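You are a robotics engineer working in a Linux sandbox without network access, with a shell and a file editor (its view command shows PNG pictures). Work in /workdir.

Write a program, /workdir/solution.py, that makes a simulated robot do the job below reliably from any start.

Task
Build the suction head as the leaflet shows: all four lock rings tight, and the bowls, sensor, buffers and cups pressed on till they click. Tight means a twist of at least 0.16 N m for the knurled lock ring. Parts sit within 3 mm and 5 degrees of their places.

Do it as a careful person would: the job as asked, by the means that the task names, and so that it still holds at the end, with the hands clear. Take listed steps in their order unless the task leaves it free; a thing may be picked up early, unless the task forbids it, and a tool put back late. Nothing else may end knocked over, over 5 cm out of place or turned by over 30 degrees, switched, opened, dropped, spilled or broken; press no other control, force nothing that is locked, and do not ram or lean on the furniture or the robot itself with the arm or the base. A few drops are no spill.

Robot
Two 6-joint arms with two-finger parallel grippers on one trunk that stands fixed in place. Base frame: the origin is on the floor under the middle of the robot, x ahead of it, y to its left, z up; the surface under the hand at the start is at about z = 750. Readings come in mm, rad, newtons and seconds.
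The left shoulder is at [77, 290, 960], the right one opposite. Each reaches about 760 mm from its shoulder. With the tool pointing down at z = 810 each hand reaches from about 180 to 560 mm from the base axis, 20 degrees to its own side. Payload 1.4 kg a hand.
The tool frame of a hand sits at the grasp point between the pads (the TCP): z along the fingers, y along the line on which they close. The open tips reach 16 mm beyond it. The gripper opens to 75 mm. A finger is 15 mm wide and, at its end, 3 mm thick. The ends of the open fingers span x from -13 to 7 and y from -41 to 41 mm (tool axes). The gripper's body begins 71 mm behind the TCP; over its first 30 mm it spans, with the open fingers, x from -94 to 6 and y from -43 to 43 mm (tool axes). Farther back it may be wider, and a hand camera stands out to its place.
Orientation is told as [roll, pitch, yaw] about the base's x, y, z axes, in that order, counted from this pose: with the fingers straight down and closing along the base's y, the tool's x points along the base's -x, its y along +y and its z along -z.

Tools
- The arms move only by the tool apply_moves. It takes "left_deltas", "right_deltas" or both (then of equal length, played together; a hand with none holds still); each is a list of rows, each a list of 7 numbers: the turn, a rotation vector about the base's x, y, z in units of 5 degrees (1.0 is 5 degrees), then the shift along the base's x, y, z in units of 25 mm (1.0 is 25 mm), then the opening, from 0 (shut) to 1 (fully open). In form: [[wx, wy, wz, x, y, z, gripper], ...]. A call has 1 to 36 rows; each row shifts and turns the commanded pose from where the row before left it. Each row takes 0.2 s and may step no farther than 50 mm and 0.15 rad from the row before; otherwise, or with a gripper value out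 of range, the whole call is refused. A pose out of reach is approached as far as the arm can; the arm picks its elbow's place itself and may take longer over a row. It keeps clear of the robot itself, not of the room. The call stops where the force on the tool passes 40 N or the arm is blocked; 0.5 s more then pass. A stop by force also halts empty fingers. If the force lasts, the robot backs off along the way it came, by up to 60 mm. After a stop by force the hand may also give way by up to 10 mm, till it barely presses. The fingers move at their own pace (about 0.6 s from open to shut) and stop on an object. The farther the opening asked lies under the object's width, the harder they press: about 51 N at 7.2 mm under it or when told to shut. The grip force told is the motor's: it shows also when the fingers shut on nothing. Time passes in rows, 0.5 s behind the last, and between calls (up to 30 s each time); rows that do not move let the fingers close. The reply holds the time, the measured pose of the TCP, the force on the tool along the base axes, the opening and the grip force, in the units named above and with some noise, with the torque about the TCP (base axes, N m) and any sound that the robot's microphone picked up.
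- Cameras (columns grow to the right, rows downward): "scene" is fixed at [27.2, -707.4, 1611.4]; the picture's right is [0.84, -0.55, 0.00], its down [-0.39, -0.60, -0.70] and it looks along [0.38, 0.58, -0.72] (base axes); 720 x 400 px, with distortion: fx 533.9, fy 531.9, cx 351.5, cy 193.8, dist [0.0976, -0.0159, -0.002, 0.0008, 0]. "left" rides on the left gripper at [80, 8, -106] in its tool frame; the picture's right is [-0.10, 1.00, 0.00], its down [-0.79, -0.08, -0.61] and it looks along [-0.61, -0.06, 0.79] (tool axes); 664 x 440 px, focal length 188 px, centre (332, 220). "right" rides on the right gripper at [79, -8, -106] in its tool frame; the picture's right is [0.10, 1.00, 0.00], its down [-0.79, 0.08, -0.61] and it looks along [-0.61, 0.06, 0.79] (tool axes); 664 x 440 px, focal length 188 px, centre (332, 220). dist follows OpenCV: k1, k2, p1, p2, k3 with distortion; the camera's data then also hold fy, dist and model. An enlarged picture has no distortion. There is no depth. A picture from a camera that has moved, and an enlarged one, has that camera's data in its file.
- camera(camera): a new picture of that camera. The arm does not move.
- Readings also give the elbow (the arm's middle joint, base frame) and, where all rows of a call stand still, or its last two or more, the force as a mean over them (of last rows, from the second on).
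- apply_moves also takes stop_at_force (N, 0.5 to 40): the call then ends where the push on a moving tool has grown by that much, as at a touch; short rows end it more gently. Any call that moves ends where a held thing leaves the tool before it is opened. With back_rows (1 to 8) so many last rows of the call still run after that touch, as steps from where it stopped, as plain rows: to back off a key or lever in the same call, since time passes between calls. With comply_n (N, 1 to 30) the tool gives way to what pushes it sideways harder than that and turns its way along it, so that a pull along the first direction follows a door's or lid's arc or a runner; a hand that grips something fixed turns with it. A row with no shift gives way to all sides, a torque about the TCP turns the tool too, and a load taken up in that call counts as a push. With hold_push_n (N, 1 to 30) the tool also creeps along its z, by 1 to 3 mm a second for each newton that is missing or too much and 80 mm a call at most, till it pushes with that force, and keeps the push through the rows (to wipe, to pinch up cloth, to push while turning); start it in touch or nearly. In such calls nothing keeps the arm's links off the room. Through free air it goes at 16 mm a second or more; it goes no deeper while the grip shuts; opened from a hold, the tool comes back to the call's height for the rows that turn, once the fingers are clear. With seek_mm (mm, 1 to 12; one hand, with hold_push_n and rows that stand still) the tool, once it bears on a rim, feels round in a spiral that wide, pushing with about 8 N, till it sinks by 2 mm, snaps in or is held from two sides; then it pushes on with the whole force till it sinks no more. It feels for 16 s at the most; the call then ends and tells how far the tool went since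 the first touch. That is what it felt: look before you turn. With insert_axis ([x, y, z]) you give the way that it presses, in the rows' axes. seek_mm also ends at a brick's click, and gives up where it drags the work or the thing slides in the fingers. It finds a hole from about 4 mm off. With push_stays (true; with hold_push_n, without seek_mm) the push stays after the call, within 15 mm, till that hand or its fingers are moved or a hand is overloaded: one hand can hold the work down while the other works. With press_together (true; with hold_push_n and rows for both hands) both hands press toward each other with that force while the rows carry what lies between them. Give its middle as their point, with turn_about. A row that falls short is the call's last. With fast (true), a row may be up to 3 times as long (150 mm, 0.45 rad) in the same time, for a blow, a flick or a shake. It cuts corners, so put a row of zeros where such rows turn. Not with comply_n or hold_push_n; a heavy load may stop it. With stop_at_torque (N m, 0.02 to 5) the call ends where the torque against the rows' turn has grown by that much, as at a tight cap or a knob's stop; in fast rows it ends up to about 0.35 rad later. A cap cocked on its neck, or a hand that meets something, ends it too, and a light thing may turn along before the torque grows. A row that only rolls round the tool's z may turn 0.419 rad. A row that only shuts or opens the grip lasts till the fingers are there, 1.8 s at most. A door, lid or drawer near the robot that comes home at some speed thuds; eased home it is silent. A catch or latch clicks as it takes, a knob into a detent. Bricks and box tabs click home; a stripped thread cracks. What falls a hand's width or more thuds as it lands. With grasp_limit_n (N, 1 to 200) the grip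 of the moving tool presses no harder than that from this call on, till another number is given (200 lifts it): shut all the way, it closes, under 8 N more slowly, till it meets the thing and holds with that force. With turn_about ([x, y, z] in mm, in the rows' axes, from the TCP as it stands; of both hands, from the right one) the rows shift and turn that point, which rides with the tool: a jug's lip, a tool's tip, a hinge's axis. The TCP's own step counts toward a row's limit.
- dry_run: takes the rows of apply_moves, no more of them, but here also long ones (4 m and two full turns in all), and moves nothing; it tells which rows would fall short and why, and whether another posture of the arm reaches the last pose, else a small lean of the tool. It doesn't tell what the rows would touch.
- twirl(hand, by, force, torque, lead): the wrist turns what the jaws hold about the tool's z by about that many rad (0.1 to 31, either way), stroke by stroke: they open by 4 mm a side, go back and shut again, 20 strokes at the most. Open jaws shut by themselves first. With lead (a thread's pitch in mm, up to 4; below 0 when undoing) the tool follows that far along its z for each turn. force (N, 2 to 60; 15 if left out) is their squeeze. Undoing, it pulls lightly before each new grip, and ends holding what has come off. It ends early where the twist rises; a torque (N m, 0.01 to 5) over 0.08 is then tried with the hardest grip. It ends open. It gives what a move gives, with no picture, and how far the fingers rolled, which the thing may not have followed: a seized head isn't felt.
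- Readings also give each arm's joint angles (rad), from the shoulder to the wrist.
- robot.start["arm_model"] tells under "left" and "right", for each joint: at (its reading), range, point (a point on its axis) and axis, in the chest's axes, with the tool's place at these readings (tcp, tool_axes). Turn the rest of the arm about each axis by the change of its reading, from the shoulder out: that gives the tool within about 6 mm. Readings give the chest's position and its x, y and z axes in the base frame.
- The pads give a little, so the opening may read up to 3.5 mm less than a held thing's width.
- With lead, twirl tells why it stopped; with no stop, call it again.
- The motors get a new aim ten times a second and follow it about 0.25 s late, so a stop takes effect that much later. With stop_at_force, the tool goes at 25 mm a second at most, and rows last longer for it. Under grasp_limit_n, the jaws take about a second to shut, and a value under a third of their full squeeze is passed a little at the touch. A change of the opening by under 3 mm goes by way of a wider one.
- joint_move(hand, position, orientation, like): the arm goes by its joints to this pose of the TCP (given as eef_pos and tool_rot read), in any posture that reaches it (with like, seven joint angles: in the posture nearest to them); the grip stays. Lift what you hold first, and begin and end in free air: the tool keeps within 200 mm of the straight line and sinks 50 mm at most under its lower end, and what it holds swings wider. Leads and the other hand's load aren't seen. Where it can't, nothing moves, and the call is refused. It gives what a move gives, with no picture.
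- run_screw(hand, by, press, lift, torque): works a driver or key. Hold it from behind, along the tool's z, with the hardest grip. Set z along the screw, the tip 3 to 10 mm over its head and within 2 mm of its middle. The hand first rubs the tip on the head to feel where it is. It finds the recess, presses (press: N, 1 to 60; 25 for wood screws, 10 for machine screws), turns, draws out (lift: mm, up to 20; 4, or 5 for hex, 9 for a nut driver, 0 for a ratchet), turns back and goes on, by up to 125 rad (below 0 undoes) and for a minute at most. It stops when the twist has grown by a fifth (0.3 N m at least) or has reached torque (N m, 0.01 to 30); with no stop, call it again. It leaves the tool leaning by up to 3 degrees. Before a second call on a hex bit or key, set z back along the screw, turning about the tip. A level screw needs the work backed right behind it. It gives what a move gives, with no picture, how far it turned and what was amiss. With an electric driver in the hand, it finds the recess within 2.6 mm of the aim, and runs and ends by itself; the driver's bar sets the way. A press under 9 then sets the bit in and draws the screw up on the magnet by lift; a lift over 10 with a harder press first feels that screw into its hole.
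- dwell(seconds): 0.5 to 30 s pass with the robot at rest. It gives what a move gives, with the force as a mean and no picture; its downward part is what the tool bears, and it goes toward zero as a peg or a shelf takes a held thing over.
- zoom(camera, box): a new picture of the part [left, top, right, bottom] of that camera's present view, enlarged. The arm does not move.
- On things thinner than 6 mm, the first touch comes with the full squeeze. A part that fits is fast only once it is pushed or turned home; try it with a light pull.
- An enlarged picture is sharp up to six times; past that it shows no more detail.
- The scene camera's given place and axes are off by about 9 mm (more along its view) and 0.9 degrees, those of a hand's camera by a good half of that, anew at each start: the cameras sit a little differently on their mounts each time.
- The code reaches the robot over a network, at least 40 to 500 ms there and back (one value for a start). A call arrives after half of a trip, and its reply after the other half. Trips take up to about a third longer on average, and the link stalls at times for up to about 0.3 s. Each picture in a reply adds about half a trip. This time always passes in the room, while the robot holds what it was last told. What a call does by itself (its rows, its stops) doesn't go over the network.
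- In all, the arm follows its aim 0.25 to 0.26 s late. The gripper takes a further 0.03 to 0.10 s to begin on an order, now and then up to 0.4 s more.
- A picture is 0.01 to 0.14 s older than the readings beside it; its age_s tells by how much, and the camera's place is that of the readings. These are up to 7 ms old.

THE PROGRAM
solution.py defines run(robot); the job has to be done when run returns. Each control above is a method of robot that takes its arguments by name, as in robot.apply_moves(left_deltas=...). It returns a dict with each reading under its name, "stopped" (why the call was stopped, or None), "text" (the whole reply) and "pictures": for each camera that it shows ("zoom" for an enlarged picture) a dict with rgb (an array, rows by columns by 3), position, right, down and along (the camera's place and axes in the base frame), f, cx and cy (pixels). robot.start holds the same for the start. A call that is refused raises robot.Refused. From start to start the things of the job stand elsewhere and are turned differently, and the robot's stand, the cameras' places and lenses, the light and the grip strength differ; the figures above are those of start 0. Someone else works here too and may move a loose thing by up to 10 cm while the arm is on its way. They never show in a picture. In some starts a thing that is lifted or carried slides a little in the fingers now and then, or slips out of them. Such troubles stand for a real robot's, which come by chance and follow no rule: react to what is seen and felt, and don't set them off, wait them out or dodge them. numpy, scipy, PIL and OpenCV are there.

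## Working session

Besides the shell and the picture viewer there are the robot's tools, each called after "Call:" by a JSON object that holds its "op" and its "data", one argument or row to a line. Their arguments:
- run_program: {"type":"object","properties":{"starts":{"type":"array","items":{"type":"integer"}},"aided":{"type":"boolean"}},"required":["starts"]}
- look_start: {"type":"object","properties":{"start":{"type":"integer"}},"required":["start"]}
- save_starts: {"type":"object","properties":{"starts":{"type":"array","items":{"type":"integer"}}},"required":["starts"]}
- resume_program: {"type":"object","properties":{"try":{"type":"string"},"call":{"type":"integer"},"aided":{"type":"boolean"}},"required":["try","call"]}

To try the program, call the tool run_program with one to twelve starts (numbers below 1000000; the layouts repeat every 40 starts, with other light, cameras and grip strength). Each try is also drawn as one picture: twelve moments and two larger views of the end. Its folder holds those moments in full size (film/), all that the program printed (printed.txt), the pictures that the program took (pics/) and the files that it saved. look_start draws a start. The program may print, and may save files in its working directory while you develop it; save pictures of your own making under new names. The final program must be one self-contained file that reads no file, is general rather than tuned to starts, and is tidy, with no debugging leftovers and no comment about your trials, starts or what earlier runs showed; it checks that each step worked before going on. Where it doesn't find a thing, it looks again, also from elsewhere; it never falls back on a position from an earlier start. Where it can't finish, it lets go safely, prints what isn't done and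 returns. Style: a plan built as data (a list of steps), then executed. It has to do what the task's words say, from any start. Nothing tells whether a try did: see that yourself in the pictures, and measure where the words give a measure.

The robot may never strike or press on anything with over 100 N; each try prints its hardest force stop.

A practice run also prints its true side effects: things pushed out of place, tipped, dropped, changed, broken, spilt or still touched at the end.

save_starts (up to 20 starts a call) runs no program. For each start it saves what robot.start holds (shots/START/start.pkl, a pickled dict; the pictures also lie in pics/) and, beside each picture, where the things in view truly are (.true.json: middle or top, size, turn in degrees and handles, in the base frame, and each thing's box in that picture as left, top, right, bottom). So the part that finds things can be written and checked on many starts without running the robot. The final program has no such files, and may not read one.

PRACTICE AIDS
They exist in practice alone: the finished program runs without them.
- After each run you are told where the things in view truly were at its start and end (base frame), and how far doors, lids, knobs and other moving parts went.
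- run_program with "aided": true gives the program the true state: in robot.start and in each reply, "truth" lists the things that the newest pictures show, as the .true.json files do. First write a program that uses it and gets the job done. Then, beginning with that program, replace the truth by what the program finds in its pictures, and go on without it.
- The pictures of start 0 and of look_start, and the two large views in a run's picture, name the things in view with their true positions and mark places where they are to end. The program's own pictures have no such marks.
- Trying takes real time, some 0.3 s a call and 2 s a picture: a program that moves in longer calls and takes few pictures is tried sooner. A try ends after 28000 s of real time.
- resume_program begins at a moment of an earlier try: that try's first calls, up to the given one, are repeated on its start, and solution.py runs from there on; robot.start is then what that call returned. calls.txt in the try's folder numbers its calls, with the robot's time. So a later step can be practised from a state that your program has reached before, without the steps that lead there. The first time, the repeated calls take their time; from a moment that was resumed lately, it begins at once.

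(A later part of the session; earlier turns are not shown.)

```bash
cd /workdir && wc -l src/*.py dev/*.py && cat src/a_head.py src/b_model.py src/c_view.py
```

```text
   102 src/a_head.py
    46 src/b_model.py
   385 src/c_view.py
   177 src/c_xshape.py
   202 src/d_chain.py
    78 src/e_room.py
   142 src/e_search.py
   248 src/f_arm.py
   139 src/g_bench.py
   115 src/h_grasp.py
    92 src/i_hands.py
    75 dev/ba.py
    20 dev/ba2.py
     9 dev/build.py
    17 dev/deck.py
    60 dev/devlog.py
    75 dev/e1.py
    24 dev/e2.py
    33 dev/e3.py
    10 dev/ed.py
     8 dev/fake.py
    10 dev/findt.py
    10 dev/fing.py
    25 dev/fing2.py
     8 dev/fits.py
    24 dev/fr1.py
    15 dev/jl.py
    13 dev/jr.py
    22 dev/kin1.py
    25 dev/kin2.py
    16 dev/lab.py
    24 dev/leaf.py
  1729 dev/lib.py
   101 dev/old_arm.py
    11 dev/pins.py
    27 dev/plant.py
    28 dev/prof.py
    27 dev/rec.py
    28 dev/rect.py
    21 dev/replay.py
    24 dev/stiff.py
    15 dev/t1.py
    21 dev/t2.py
    26 dev/t3.py
    17 dev/where.py
    95 dev/x.py
  4419 total
"""Build the suction head as the leaflet shows.

All places are kept in the mat's frame: the origin lies on the mat under the
middle of the base plate, x points toward the leaflet, y to the left, z up.
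Lengths are in mm, angles in rad.  Poses are 4 x 4 matrices.
"""
from dataclasses import dataclass
from functools import cache, cached_property

import cv2
import numpy as np
from scipy.spatial.transform import Rotation

cv2.setNumThreads(1)

X, Y, Z = np.eye(3)
DEG = np.pi / 180
TOOL_DOWN = np.diag([-1.0, 1.0, -1.0])


class Trouble(Exception):
    """A step did not work and has to be tried anew."""


class Lost(Trouble):
    """A part is not where it was last seen."""

    def __init__(self, part):
        super().__init__(f"the {part.kind} is gone from its place")
        self.part = part


# ---------------------------------------------------------------- geometry

def turn(vector):
    return Rotation.from_rotvec(np.reshape(vector, (-1, 3))).as_matrix().reshape(np.shape(vector) + (3,))


def turn_vector(matrix):
    return Rotation.from_matrix(matrix).as_rotvec()


def unit(v):
    return v / np.maximum(np.linalg.norm(v, axis=-1, keepdims=True), 1e-9)


def angle_between(a, b):
    return np.arccos(np.clip(np.sum(a * b, axis=-1), -1, 1))


def pose_of(rotation=np.eye(3), place=(0, 0, 0)):
    rotation, place = np.asarray(rotation, float), np.asarray(place, float)
    pose = np.zeros(np.broadcast_shapes(rotation.shape[:-2], place.shape[:-1]) + (4, 4))
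    pose[..., :3, :3], pose[..., :3, 3], pose[..., 3, 3] = rotation, place, 1
    return pose


def inverse(pose):
    back = np.swapaxes(pose[..., :3, :3], -1, -2)
    return pose_of(back, -(back @ pose[..., :3, 3:])[..., 0])


def carry(pose, points):
    """Points (n, 3) of a frame, in the frame that holds the pose (or each of the poses)."""
    return np.asarray(points, float) @ np.swapaxes(pose[..., :3, :3], -1, -2) + (
        pose[..., None, :3, 3] if pose.ndim > 2 else pose[:3, 3])


def shifted(pose, shift):
    return pose_of(pose[..., :3, :3], pose[..., :3, 3] + shift)


def nudged(pose, step):
    """The pose shifted by step[:3] and turned about its own origin by step[3:]."""
    return pose_of(turn(step[3:]) @ pose[:3, :3], pose[:3, 3] + step[:3])


def step_between(start, end):
    return np.r_[end[:3, 3] - start[:3, 3], turn_vector(end[:3, :3] @ start[:3, :3].T)]


def frame_along(axis):
    """A rotation whose z is the axis."""
    return frame_toward(axis, np.where(np.abs(axis[..., :1]) < 0.8, X, Y))


def frame_toward(axis, toward):
    """A rotation whose z is the axis and whose x leans to the given side."""
    side = unit(np.cross(axis, toward))
    return np.stack([np.cross(side, axis), side, np.broadcast_to(axis, side.shape)], -1)


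def level(azimuth):
    """Level unit vectors at these azimuths."""
    return np.stack([np.cos(azimuth), np.sin(azimuth), np.zeros(np.shape(azimuth))], -1)


def camera_pose(shot):
    axes = np.column_stack([shot["right"], shot["down"], shot["along"]])
    return pose_of(Rotation.from_matrix(axes).as_matrix(), shot["position"])


# ---------------------------------------------------------------- the kit

MAT_HEIGHT = 762.0
TABLE_Z = -12.0
TABLE_FRONT = -246.0
PLATE_Z = 33.4
MAT = np.array([[-200.0, -400.0, TABLE_Z], [90.0, 400.0, 0.0]])
PLATE = np.array([[-60.0, -120.0, PLATE_Z - 18], [60.0, 120.0, PLATE_Z]])
BAR = np.array([[-163.0, -76.0, 0.0], [-131.0, 76.0, 16.0]])
STEMS = [(38.0, 95.0), (38.0, -95.0), (-38.0, 95.0), (-38.0, -95.0)]
STEM_HEIGHT = 64.0
SEATS = [(30.0, 31.0), (30.0, -31.0)]
SENSOR_HOLE = (-34.0, 0.0)
BUFFER_HOLES = [(-34.0, 46.0), (-34.0, -46.0)]
BAR_HOLES = [(-147.0, 60.0), (-147.0, 0.0), (-147.0, -60.0)]
PINS = [(5.5, 363.5), (5.5, 307), (5.5, 251), (5.5, 195), (-147, 280), (-147, 220),
        (-75.5, -200), (-75.5, -276), (-75.5, -352), (14.5, -352)]
LABEL = np.array([[-198.0, 240.0, 0.0], [-187.0, 391.0, 0.0]])
AREA = np.array([[-252.0, -480.0], [156.0, 528.0]])
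PATCH = 24.0
SURE = 0.47
COUNTS = {"spring": 4, "ring": 4, "filter": 2, "bowl": 2, "sensor": 1, "buffer": 2, "cup": 4}
ROBOT_DECK = np.array([[-85.0, -430.0, 790.0], [162.0, 430.0, 858.0]])
HAND_CORNERS = np.array([(x, y, z) for x in (-94, 6) for y in (-45, 45) for z in (-68, -110)])


def ground_height(points):
    """The height of the table, the mat, the bar or the plate under each point."""
    x, y = points[..., 0], points[..., 1]
    height = np.full(x.shape, TABLE_Z)
    for low, high in (MAT, BAR, PLATE):
        height[(x > low[0]) & (x < high[0]) & (y > low[1]) & (y < high[1])] = high[2]
    return height


def on_open_mat(point, margin=16):
    return not ground_height(point + margin * level(np.arange(8) * np.pi / 4)).any()


def finger_corners(opening, side):
    """Corners of one finger's hull in the tool frame."""
    outline = [(7, 16, 3), (-9, 16, 3), (7, -10, 8), (-36, -10, 8), (7, -55, 23), (-84, -55, 23),
               (7, -71, 23), (-98, -62, 23), (-98, -71, 23)]
    return np.array([(x, side * (opening / 2 + y), z) for x, z, thick in outline for y in (0, thick)])


# ---------------------------------------------------------------- pictures

class View:
    """A picture with its camera's pose in the mat's frame."""

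    def __init__(self, shot, pose):
        self.rgb, self.f, self.pose = shot["rgb"], shot["f"], pose
        self.middle = np.array([shot["cx"], shot["cy"]]) - 0.5
        self.size = np.array(self.rgb.shape[1::-1])
        self.hidden = np.zeros(self.rgb.shape[:2], np.uint8)
        self.levels = {}

    @cached_property
    def image(self):
        return cv2.GaussianBlur(self.rgb.astype(np.float32), (0, 0), 0.7)

    @property
    def eye(self):
        return self.pose[:3, 3]

    def project(self, points, pose=None):
        """Pixels of points; those behind the camera land far outside."""
        pose = self.pose if pose is None else pose
        local = (points - pose[:3, 3]) @ pose[:3, :3]
        pixels = self.middle + self.f * local[..., :2] / np.maximum(local[..., 2:], 5)
        return np.where(local[..., 2:] > 5, np.clip(pixels, -2e4, 2e4), -2e4)

    def rays(self, pixels):
        flat = (np.asarray(pixels) - self.middle) / self.f
        return np.concatenate([flat, np.ones(flat.shape[:-1] + (1,))], -1) @ self.pose[:3, :3].T

    def on_level(self, pixels, z):
        rays = self.rays(pixels)
        return self.eye + rays * ((z - self.eye[2]) / np.minimum(rays[..., 2:], -1e-3))

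    def sample(self, image, pixels, outside=0):
        flat = pixels.reshape(len(pixels), -1, 2).astype(np.float32)
        values = cv2.remap(image, flat, None, cv2.INTER_LINEAR,
                           borderMode=cv2.BORDER_CONSTANT, borderValue=outside)
        return values.reshape(pixels.shape[:-1] + image.shape[2:])

    def within(self, pixels):
        return ((pixels >= 3) & (pixels < self.size - 4)).all(-1)

    def shows(self, pixels):
        cells = np.clip(pixels, 0, self.size - 1).astype(int)
        return self.within(pixels) & (self.hidden[cells[..., 1], cells[..., 0]] == 0)

    def hide(self, points, grow, pose=None):
        """Leave the hull of the points' image, grown by so many pixels, out of all fits."""
        pixels = self.project(points, pose)
        if (pixels > -2e4).all():
            hull = cv2.convexHull(np.round(pixels).astype(np.int32))
            cv2.fillConvexPoly(self.hidden, hull, 1)
            cv2.polylines(self.hidden, [hull], True, 1, 2 * grow)
            for maps in self.levels.values():
                maps.cover(self.hidden)

    def uncover(self, hidden):
        """Go back to an earlier mask."""
        self.hidden = hidden.copy()
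        for maps in self.levels.values():
            maps.cover(self.hidden)

    def scale_at(self, point):
        """Pixels per mm at a point."""
        return self.f / max((point - self.eye) @ self.pose[:3, 2], 20)

    def maps(self, point):
        """The picture's edge and colour maps, at a size that suits things near a point."""
        return self.level(int(np.clip(self.scale_at(point) / 1.6 + 0.3, 1, 5)))

    def level(self, shrink):
        if shrink not in self.levels:
            self.levels[shrink] = Maps(self, shrink)
        return self.levels[shrink]

    def normals(self, points, tangents):
        """Pixels of outline points, and the unit normals of the outline there."""
        pixels = self.project(points)
        along = unit(self.project(points + 0.1 * tangents) - pixels)
        return pixels, np.stack([-along[:, 1], along[:, 0]], -1)

    def edge_score(self, guesses, tangents, shrink):
        """How many points of each guess at an outline (guesses, points, 3) lie on fitting edges."""
        maps, normals = self.level(shrink), self.normals(guesses[0], tangents)[1]
        across = np.round(np.arctan2(normals[:, 1], normals[:, 0]) * 8 / np.pi).astype(int) % 8
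        cells = maps.cells(self.project(guesses))
        return (maps.near.ravel()[cells * 8 + across] * maps.open.ravel()[cells]).sum(1) / 255

    def edges(self, points, tangents, reach, image=None):
        """Look across an outline for the picture's edges.

        Gives the offset of each edge in pixels, its strength, and how the
        outline point's pixel moves across the edge with the point.
        """
        image = self.image if image is None else image
        pixels, normals = self.normals(points, tangents)
        spacing = max(0.5, reach / 10)
        steps = np.arange(-int(reach / spacing) - 2, int(reach / spacing) + 3) * spacing
        along = np.stack([normals[:, 1], -normals[:, 0]], -1)
        grid = (pixels[:, None, None] + normals[:, None, None] * steps[:, None, None]
                + along[:, None, None] * np.array([-1.5, 0, 1.5])[:, None])
        grid = np.clip(grid, 0, self.size - 1)
        profile = self.sample(image, grid).mean(2).reshape(len(points), len(steps), -1)
        slope = np.linalg.norm(profile[:, 2:] - profile[:, :-2], axis=2) / (2 * spacing)
        before, here, after = slope[:, :-2], slope[:, 1:-1], slope[:, 2:]
        steps = steps[2:-2]
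        peaks = (here > before) & (here >= after)
        best = np.argmax(peaks * here * np.exp(-0.8 * (steps / reach) ** 2), axis=1)
        rows = np.arange(len(points))
        a, b, c = before[rows, best], here[rows, best], after[rows, best]
        offsets = steps[best] + spacing * np.clip(0.5 * (a - c) / (a - 2 * b + c - 1e-6), -0.5, 0.5)
        strength = b * peaks.any(1) * self.shows(pixels)
        local = (points - self.eye) @ self.pose[:3, :3]
        depth = np.maximum(local[:, 2:], 5)
        pull = np.c_[normals, -(normals * local[:, :2]).sum(1, keepdims=True) / depth] * self.f / depth
        return offsets, strength, pull @ self.pose[:3, :3].T


def ramp(values, zero, one):
    return np.clip((values - zero) / (one - zero), 0, 1)


def colour_map(rgb, colour):
    """How well each pixel fits a colour, from 0 to 1."""
    red, green, blue = np.moveaxis(rgb.astype(np.float32), -1, 0)
    top = np.maximum(np.maximum(red, green), blue)
    if colour == "dark":
        return ramp(top, 105, 75) * ramp(top - np.minimum(red, blue), 30, 18)
    if colour == "pale":
        return ramp(top, 45, 70) * ramp(np.abs(blue - red) / (top + 10), 0.4, 0.25)
    if colour == "cool":
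        return ramp(top, 25, 45) * ramp((red - blue) / (top + 10), 0.3, 0.15)
    hue = (green - blue) / np.maximum(red - blue, 1)
    low, high = {"red": (-0.5, 0.13), "orange": (0.2, 0.5), "yellow": (0.6, 1.1)}[colour]
    return (ramp((red - blue) / (red + 15), 0.25, 0.45)
            * ramp(hue, low - 0.08, low) * ramp(hue, high + 0.08, high))


class Maps:
    """For scoring guesses: how near each pixel is to an edge of each of eight directions."""

    def __init__(self, view, shrink):
        self.shrink = shrink
        width, height = view.size // shrink
        self.rgb = cv2.resize(view.rgb[:height * shrink, :width * shrink], (width, height),
                              interpolation=cv2.INTER_AREA)
        self.cover(view.hidden)
        tone = cv2.GaussianBlur(20 * np.sqrt(self.rgb.astype(np.float32) + 12), (0, 0), 0.8)
        dx, dy = cv2.Sobel(tone, -1, 1, 0) / 8, cv2.Sobel(tone, -1, 0, 1) / 8
        xx, xy, yy = (dx * dx).sum(-1), (dx * dy).sum(-1), (dy * dy).sum(-1)
        strength = np.sqrt(xx + yy)
        sharp = np.maximum(strength - 0.6 * cv2.medianBlur(np.minimum(strength * 8, 255).astype(np.uint8), 9) / 8, 0)
        thin = cv2.Canny((dx * 32).astype(np.int16), (dy * 32).astype(np.int16), 16, 24, L2gradient=True) > 0
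        self.ridges = thin * ramp(np.log(sharp + 0.1), np.log(0.9), np.log(5.0)).astype(np.float32)
        angle = np.arctan2(2 * xy, xx - yy) / 2
        channels = []
        for direction in np.arange(8) * np.pi / 8:
            near = self.ridges * ramp(np.cos(2 * (angle - direction)), 0.5, 0.87).astype(np.float32)
            spread = near
            for grow, keep in enumerate((0.85, 0.6, 0.4, 0.22)):
                spread = cv2.dilate(spread, cv2.getStructuringElement(grow % 2, (3, 3)))
                near = np.maximum(near, keep * spread)
            channels.append((255 * near).astype(np.uint8))
        self.near = np.stack(channels, -1)
        self.colours = {}

    def cover(self, hidden):
        height, width = self.rgb.shape[:2]
        hidden = hidden[self.shrink // 2::self.shrink, self.shrink // 2::self.shrink]
        self.open = np.pad(hidden[1:height - 1, 1:width - 1] == 0, 1)

    def colour(self, name):
        if name not in self.colours:
            fit = colour_map(self.rgb, name)
            self.colours[name] = cv2.morphologyEx(fit, cv2.MORPH_CLOSE, np.ones((3, 3), np.uint8)).astype(np.float16)
        return self.colours[name]

    def cells(self, pixels):
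        """Flat indices of the view's pixels in these maps."""
        height, width = self.open.shape
        cells = (pixels + 0.5) * np.float32(1 / self.shrink)
        return (np.clip(cells[..., 1], 0, height - 1).astype(np.int32) * width
                + np.clip(cells[..., 0], 0, width - 1).astype(np.int32))


def line_points(start, end, count, margin=0.06):
    start, end = np.asarray(start, float), np.asarray(end, float)
    shares = np.linspace(margin, 1 - margin, count)[:, None]
    return start + (end - start) * shares, np.tile(unit(end - start), (count, 1))


def arc_points(centre, radius, count, middle=0.0, half=np.pi):
    angles = middle + half * ((np.arange(count) + 0.5) * 2 / count - 1)
    return np.asarray(centre, float) + radius * level(angles), level(angles + np.pi / 2)


def joined(pieces):
    return tuple(np.concatenate(column) for column in zip(*pieces))


def robust_solve(slopes, offsets, weights, scale, prior, gap):
    """The step that best meets the offsets and a prior (information, gap to its mean)."""
    step = np.zeros(slopes.shape[1])
    for widen in (3.0, 2.0, 1.4, 1.0, 1.0):
        trust = weights / (1 + ((offsets - slopes @ step) / (scale * widen)) ** 2) ** 2
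        information = slopes.T @ (slopes * trust[:, None])
        step = np.linalg.solve(information + prior, slopes.T @ (trust * offsets) + prior @ gap)
    return step, information


def crosses_box(points, eye, box):
    """Whether the box stands between each point and the eye."""
    rays = eye - points
    ends = np.array([(corner - points) / np.where(np.abs(rays) < 1e-9, 1e-9, rays) for corner in box])
    return np.maximum(ends.min(0).max(-1), 0.004) < np.minimum(ends.max(0).min(-1), 1)


def box_outline(box, eye, spacing, rims=True):
    """The edges of a box's top and, of the sides that face the eye, the lower ones.

    Without rims the upper edges of those sides are left out."""
    pieces = []
    for axis in (0, 1):
        for end, outward in ((0, -1), (1, 1)):
            start, stop = box[0].copy(), box[1].copy()
            start[axis] = stop[axis] = box[end, axis]
            facing = (eye[axis] - start[axis]) * outward > 0 and box[0, 2] < box[1, 2]
            for z in box[:1 + rims, 2] if facing else box[1:, 2]:
                start[2] = stop[2] = z
                length = np.linalg.norm(stop - start)
                pieces.append(line_points(start, stop, int(length / spacing), 4 / length))
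    return pieces


def post_outline(foot, radius, low, high, eye):
    """The two side edges of an upright post."""
    facing = np.arctan2(eye[1] - foot[1], eye[0] - foot[0])
    half = np.arccos(min(1.0, radius / np.hypot(*(eye - foot)[:2])))
    return [line_points(side + low * Z, side + high * Z, int((high - low) / 4) + 1)
            for side in foot + radius * level(facing + np.array([-half, half]))]


def fixture_outline(eye):
    """Points and tangents on the edges of the mat, the plate and the bar."""
    pieces = (box_outline(MAT, eye, 10, False) + box_outline(PLATE[[0, 1]] * [1, 1, 0] + PLATE_Z * Z, eye, 5)
              + box_outline(BAR * [1, 1, 0] + BAR[1, 2] * Z, eye, 8))
    pieces += [arc_points((*hole, PLATE_Z), 5.0, 10) for hole in BUFFER_HOLES]
    pieces.append(arc_points((*SENSOR_HOLE, PLATE_Z), 7.0, 12))
    for x, y in SEATS:
        pieces.append(arc_points((x, y, PLATE_Z), 12.85, 10, np.arctan2(eye[1] - y, eye[0] - x), 1.3))
    for x, y in STEMS:
        for radius, low, high in ((3.9, 4, 30), (2.95, 50, 61)):
            pieces += post_outline(np.array([x, y, PLATE_Z]), radius, low, high, eye)
    points, tangents = joined(pieces)
    clear = ~crosses_box(points, eye, PLATE + [[0.5], [-0.5]])
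    return points[clear], tangents[clear]


def finger_outline(opening):
    """Points and tangents on the edges of the fingers that their camera sees, in the tool frame."""
    lines = [((8, 1.8, 12), (8.3, 5.25, -8), 10), ((9.4, 6, -15), (10, 13.9, -35), 6), ((6, 0.5, 16), (6, 2, 16), 5),
             ((2, 0, 16), (-6, 0.15, 16), 4), ((-11.9, -0.25, 8), (-37.3, 1.3, -20), 6)]
    return joined([line_points(*((np.array(end) + opening / 2 * Y) * [1, side, 1] for end in ends), count)
                   for side in (-1, 1) for *ends, count in lines])


def blueness(rgb):
    """How blue each pixel is against its brightness: about 0.3 on the mat, 0 on grey."""
    rgb = rgb.astype(np.float32)
    return (rgb[..., 2] - rgb[..., 0]) / (rgb[..., 2] + rgb[..., 0] + 25)


def mat_evidence(rgb):
    """1 where a pixel is as blue as the mat, -1 where it is light and not blue, else near 0."""
    rgb = cv2.GaussianBlur(rgb.astype(np.float32), (0, 0), 1.0)
    blue = np.clip((blueness(rgb) - 0.14) / 0.05, -1, 1)
    light = np.clip(rgb.max(-1) / 60 - 0.9, 0.1, 1)
    return np.where(blue > 0, blue, blue * light).astype(np.float32)


def mat_pattern(spacing):
    """Points in the mat's frame, with 1 where they are blue and -1 where they are not."""
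    x, y = np.meshgrid(np.arange(MAT[0, 0] - 40, MAT[1, 0] + 40, spacing) + spacing / 2,
                       np.arange(MAT[0, 1] - 60, MAT[1, 1] + 60, spacing) + spacing / 2)
    points = np.c_[x.ravel(), y.ravel(), np.zeros(x.size)]
    signs = -np.ones(len(points))
    for box, sign in ((MAT, 1), (PLATE, -1), (BAR, -1)):
        inside = ((points[:, :2] > box[0, :2]) & (points[:, :2] < box[1, :2])).all(1)
        signs[inside], points[inside, 2] = sign, box[1, 2]
    return points, signs


def find_mat(shots):
    """The mat's rough pose in the robot's base frame, from its blue in several pictures."""
    cell, low = 8.0, np.array([-300.0, -1100.0])
    x, y = np.meshgrid(np.arange(190), np.arange(275))
    ground = np.stack([low[0] + x * cell, low[1] + y * cell, np.full(x.shape, MAT_HEIGHT)], -1)
    evidence = np.zeros(x.shape, np.float32)
    for shot in shots:
        view = View(shot, camera_pose(shot))
        seen = view.sample(mat_evidence(view.rgb), view.project(ground))
        evidence += np.where(seen > 0, seen, 0.5 * seen) * (ground[..., 0] > 60)
    points, signs = mat_pattern(cell / 2)
    best = (-np.inf, None)
    for yaw in np.arange(-70, 71, 2) * DEG:
        cells = np.round(points @ turn(yaw * Z).T / cell).astype(int) + 70
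        pattern = np.zeros((141, 141), np.float32)
        np.add.at(pattern, (cells[:, 1], cells[:, 0]), signs)
        _, score, _, at = cv2.minMaxLoc(cv2.filter2D(evidence, -1, pattern, borderType=cv2.BORDER_CONSTANT))
        if score > best[0]:
            best = (score, pose_of(turn(yaw * Z), [*(low + np.array(at) * cell), MAT_HEIGHT]))
    return best[1]


def search_pose(view, spread, score, rounds):
    """Move a view to the pose that scores best among tries around it; spread is its covariance.

    score takes a function from points to their pixels in each try, and the round's number.
    """
    generator = np.random.default_rng(0)
    root, mean = np.linalg.cholesky(spread), np.zeros(6)
    scatter = 1.3 * np.eye(6)
    for number in range(rounds):
        tries = mean + generator.standard_normal((200, 6)) @ scatter.T
        steps = tries @ root.T
        back = inverse(pose_of(turn(steps[:, 3:]) @ view.pose[:3, :3], view.eye + steps[:, :3]))

        def project(points):
            local = carry(back, points)
            return view.middle + view.f * local[..., :2] / np.maximum(local[..., 2:], 5)

        elite = tries[np.argsort(2 * (tries ** 2).sum(1) - score(project, number))[:20]]
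        scatter = np.linalg.cholesky(0.7 * np.cov(elite.T) + 0.3 * scatter @ scatter.T)
        mean = elite.mean(0)
    view.pose = nudged(view.pose, root @ mean)


def align_by_blue(view, spread):
    """Bring a view near its true pose by the mat's blue."""
    evidence = mat_evidence(view.rgb) * (view.hidden == 0)
    points, signs = mat_pattern(14.0)

    def score(project, number):
        seen = view.sample(cv2.GaussianBlur(evidence, (0, 0), 5.5 - number / 2), project(points))
        return seen @ signs - 0.5 * np.abs(seen).sum(1)

    search_pose(view, spread, score, 9)


def align_by_edges(view, spread, points, tangents):
    """Bring a view near its true pose by the edges of an outline."""
    pixels, normals = view.normals(points, tangents)
    shown = view.shows(pixels)
    across = np.round(np.arctan2(normals[shown, 1], normals[shown, 0]) * 8 / np.pi).astype(int) % 8
    coarse = 4 if view.f > 300 else 2

    def score(project, number):
        maps = view.level(max(coarse >> number // 4, 1))
        return maps.near.ravel()[maps.cells(project(points[shown])) * 8 + across].sum(1) * 2.0 / max(len(across), 60)

    search_pose(view, spread, score, 11)


def align_to_outline(view, expected, spread, reaches, outline=fixture_outline):
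    """Fit a view's pose to the edges of an outline, which is a function of the eye.

    Gives the information gained on the pose, and the share of the edges in
    sight that were found.
    """
    prior = np.linalg.inv(spread)
    for reach in reaches:
        points, tangents = outline(view.eye)
        offsets, strength, pull = view.edges(points, tangents, reach)
        slopes = np.c_[-pull, np.cross(pull, points - view.eye)]
        scale = max(0.5, reach / 5)
        weights = ramp(strength, 1, 5) / (2.5 * scale) ** 2
        step, information = robust_solve(slopes, offsets, weights, scale, prior,
                                         step_between(view.pose, expected))
        view.pose = nudged(view.pose, step)
    found = (np.abs(offsets - slopes @ step) < 0.7 + view.f / 1000) & (strength > 1.5)
    return information, found.sum() / max(view.shows(view.project(points)).sum(), 25)
```

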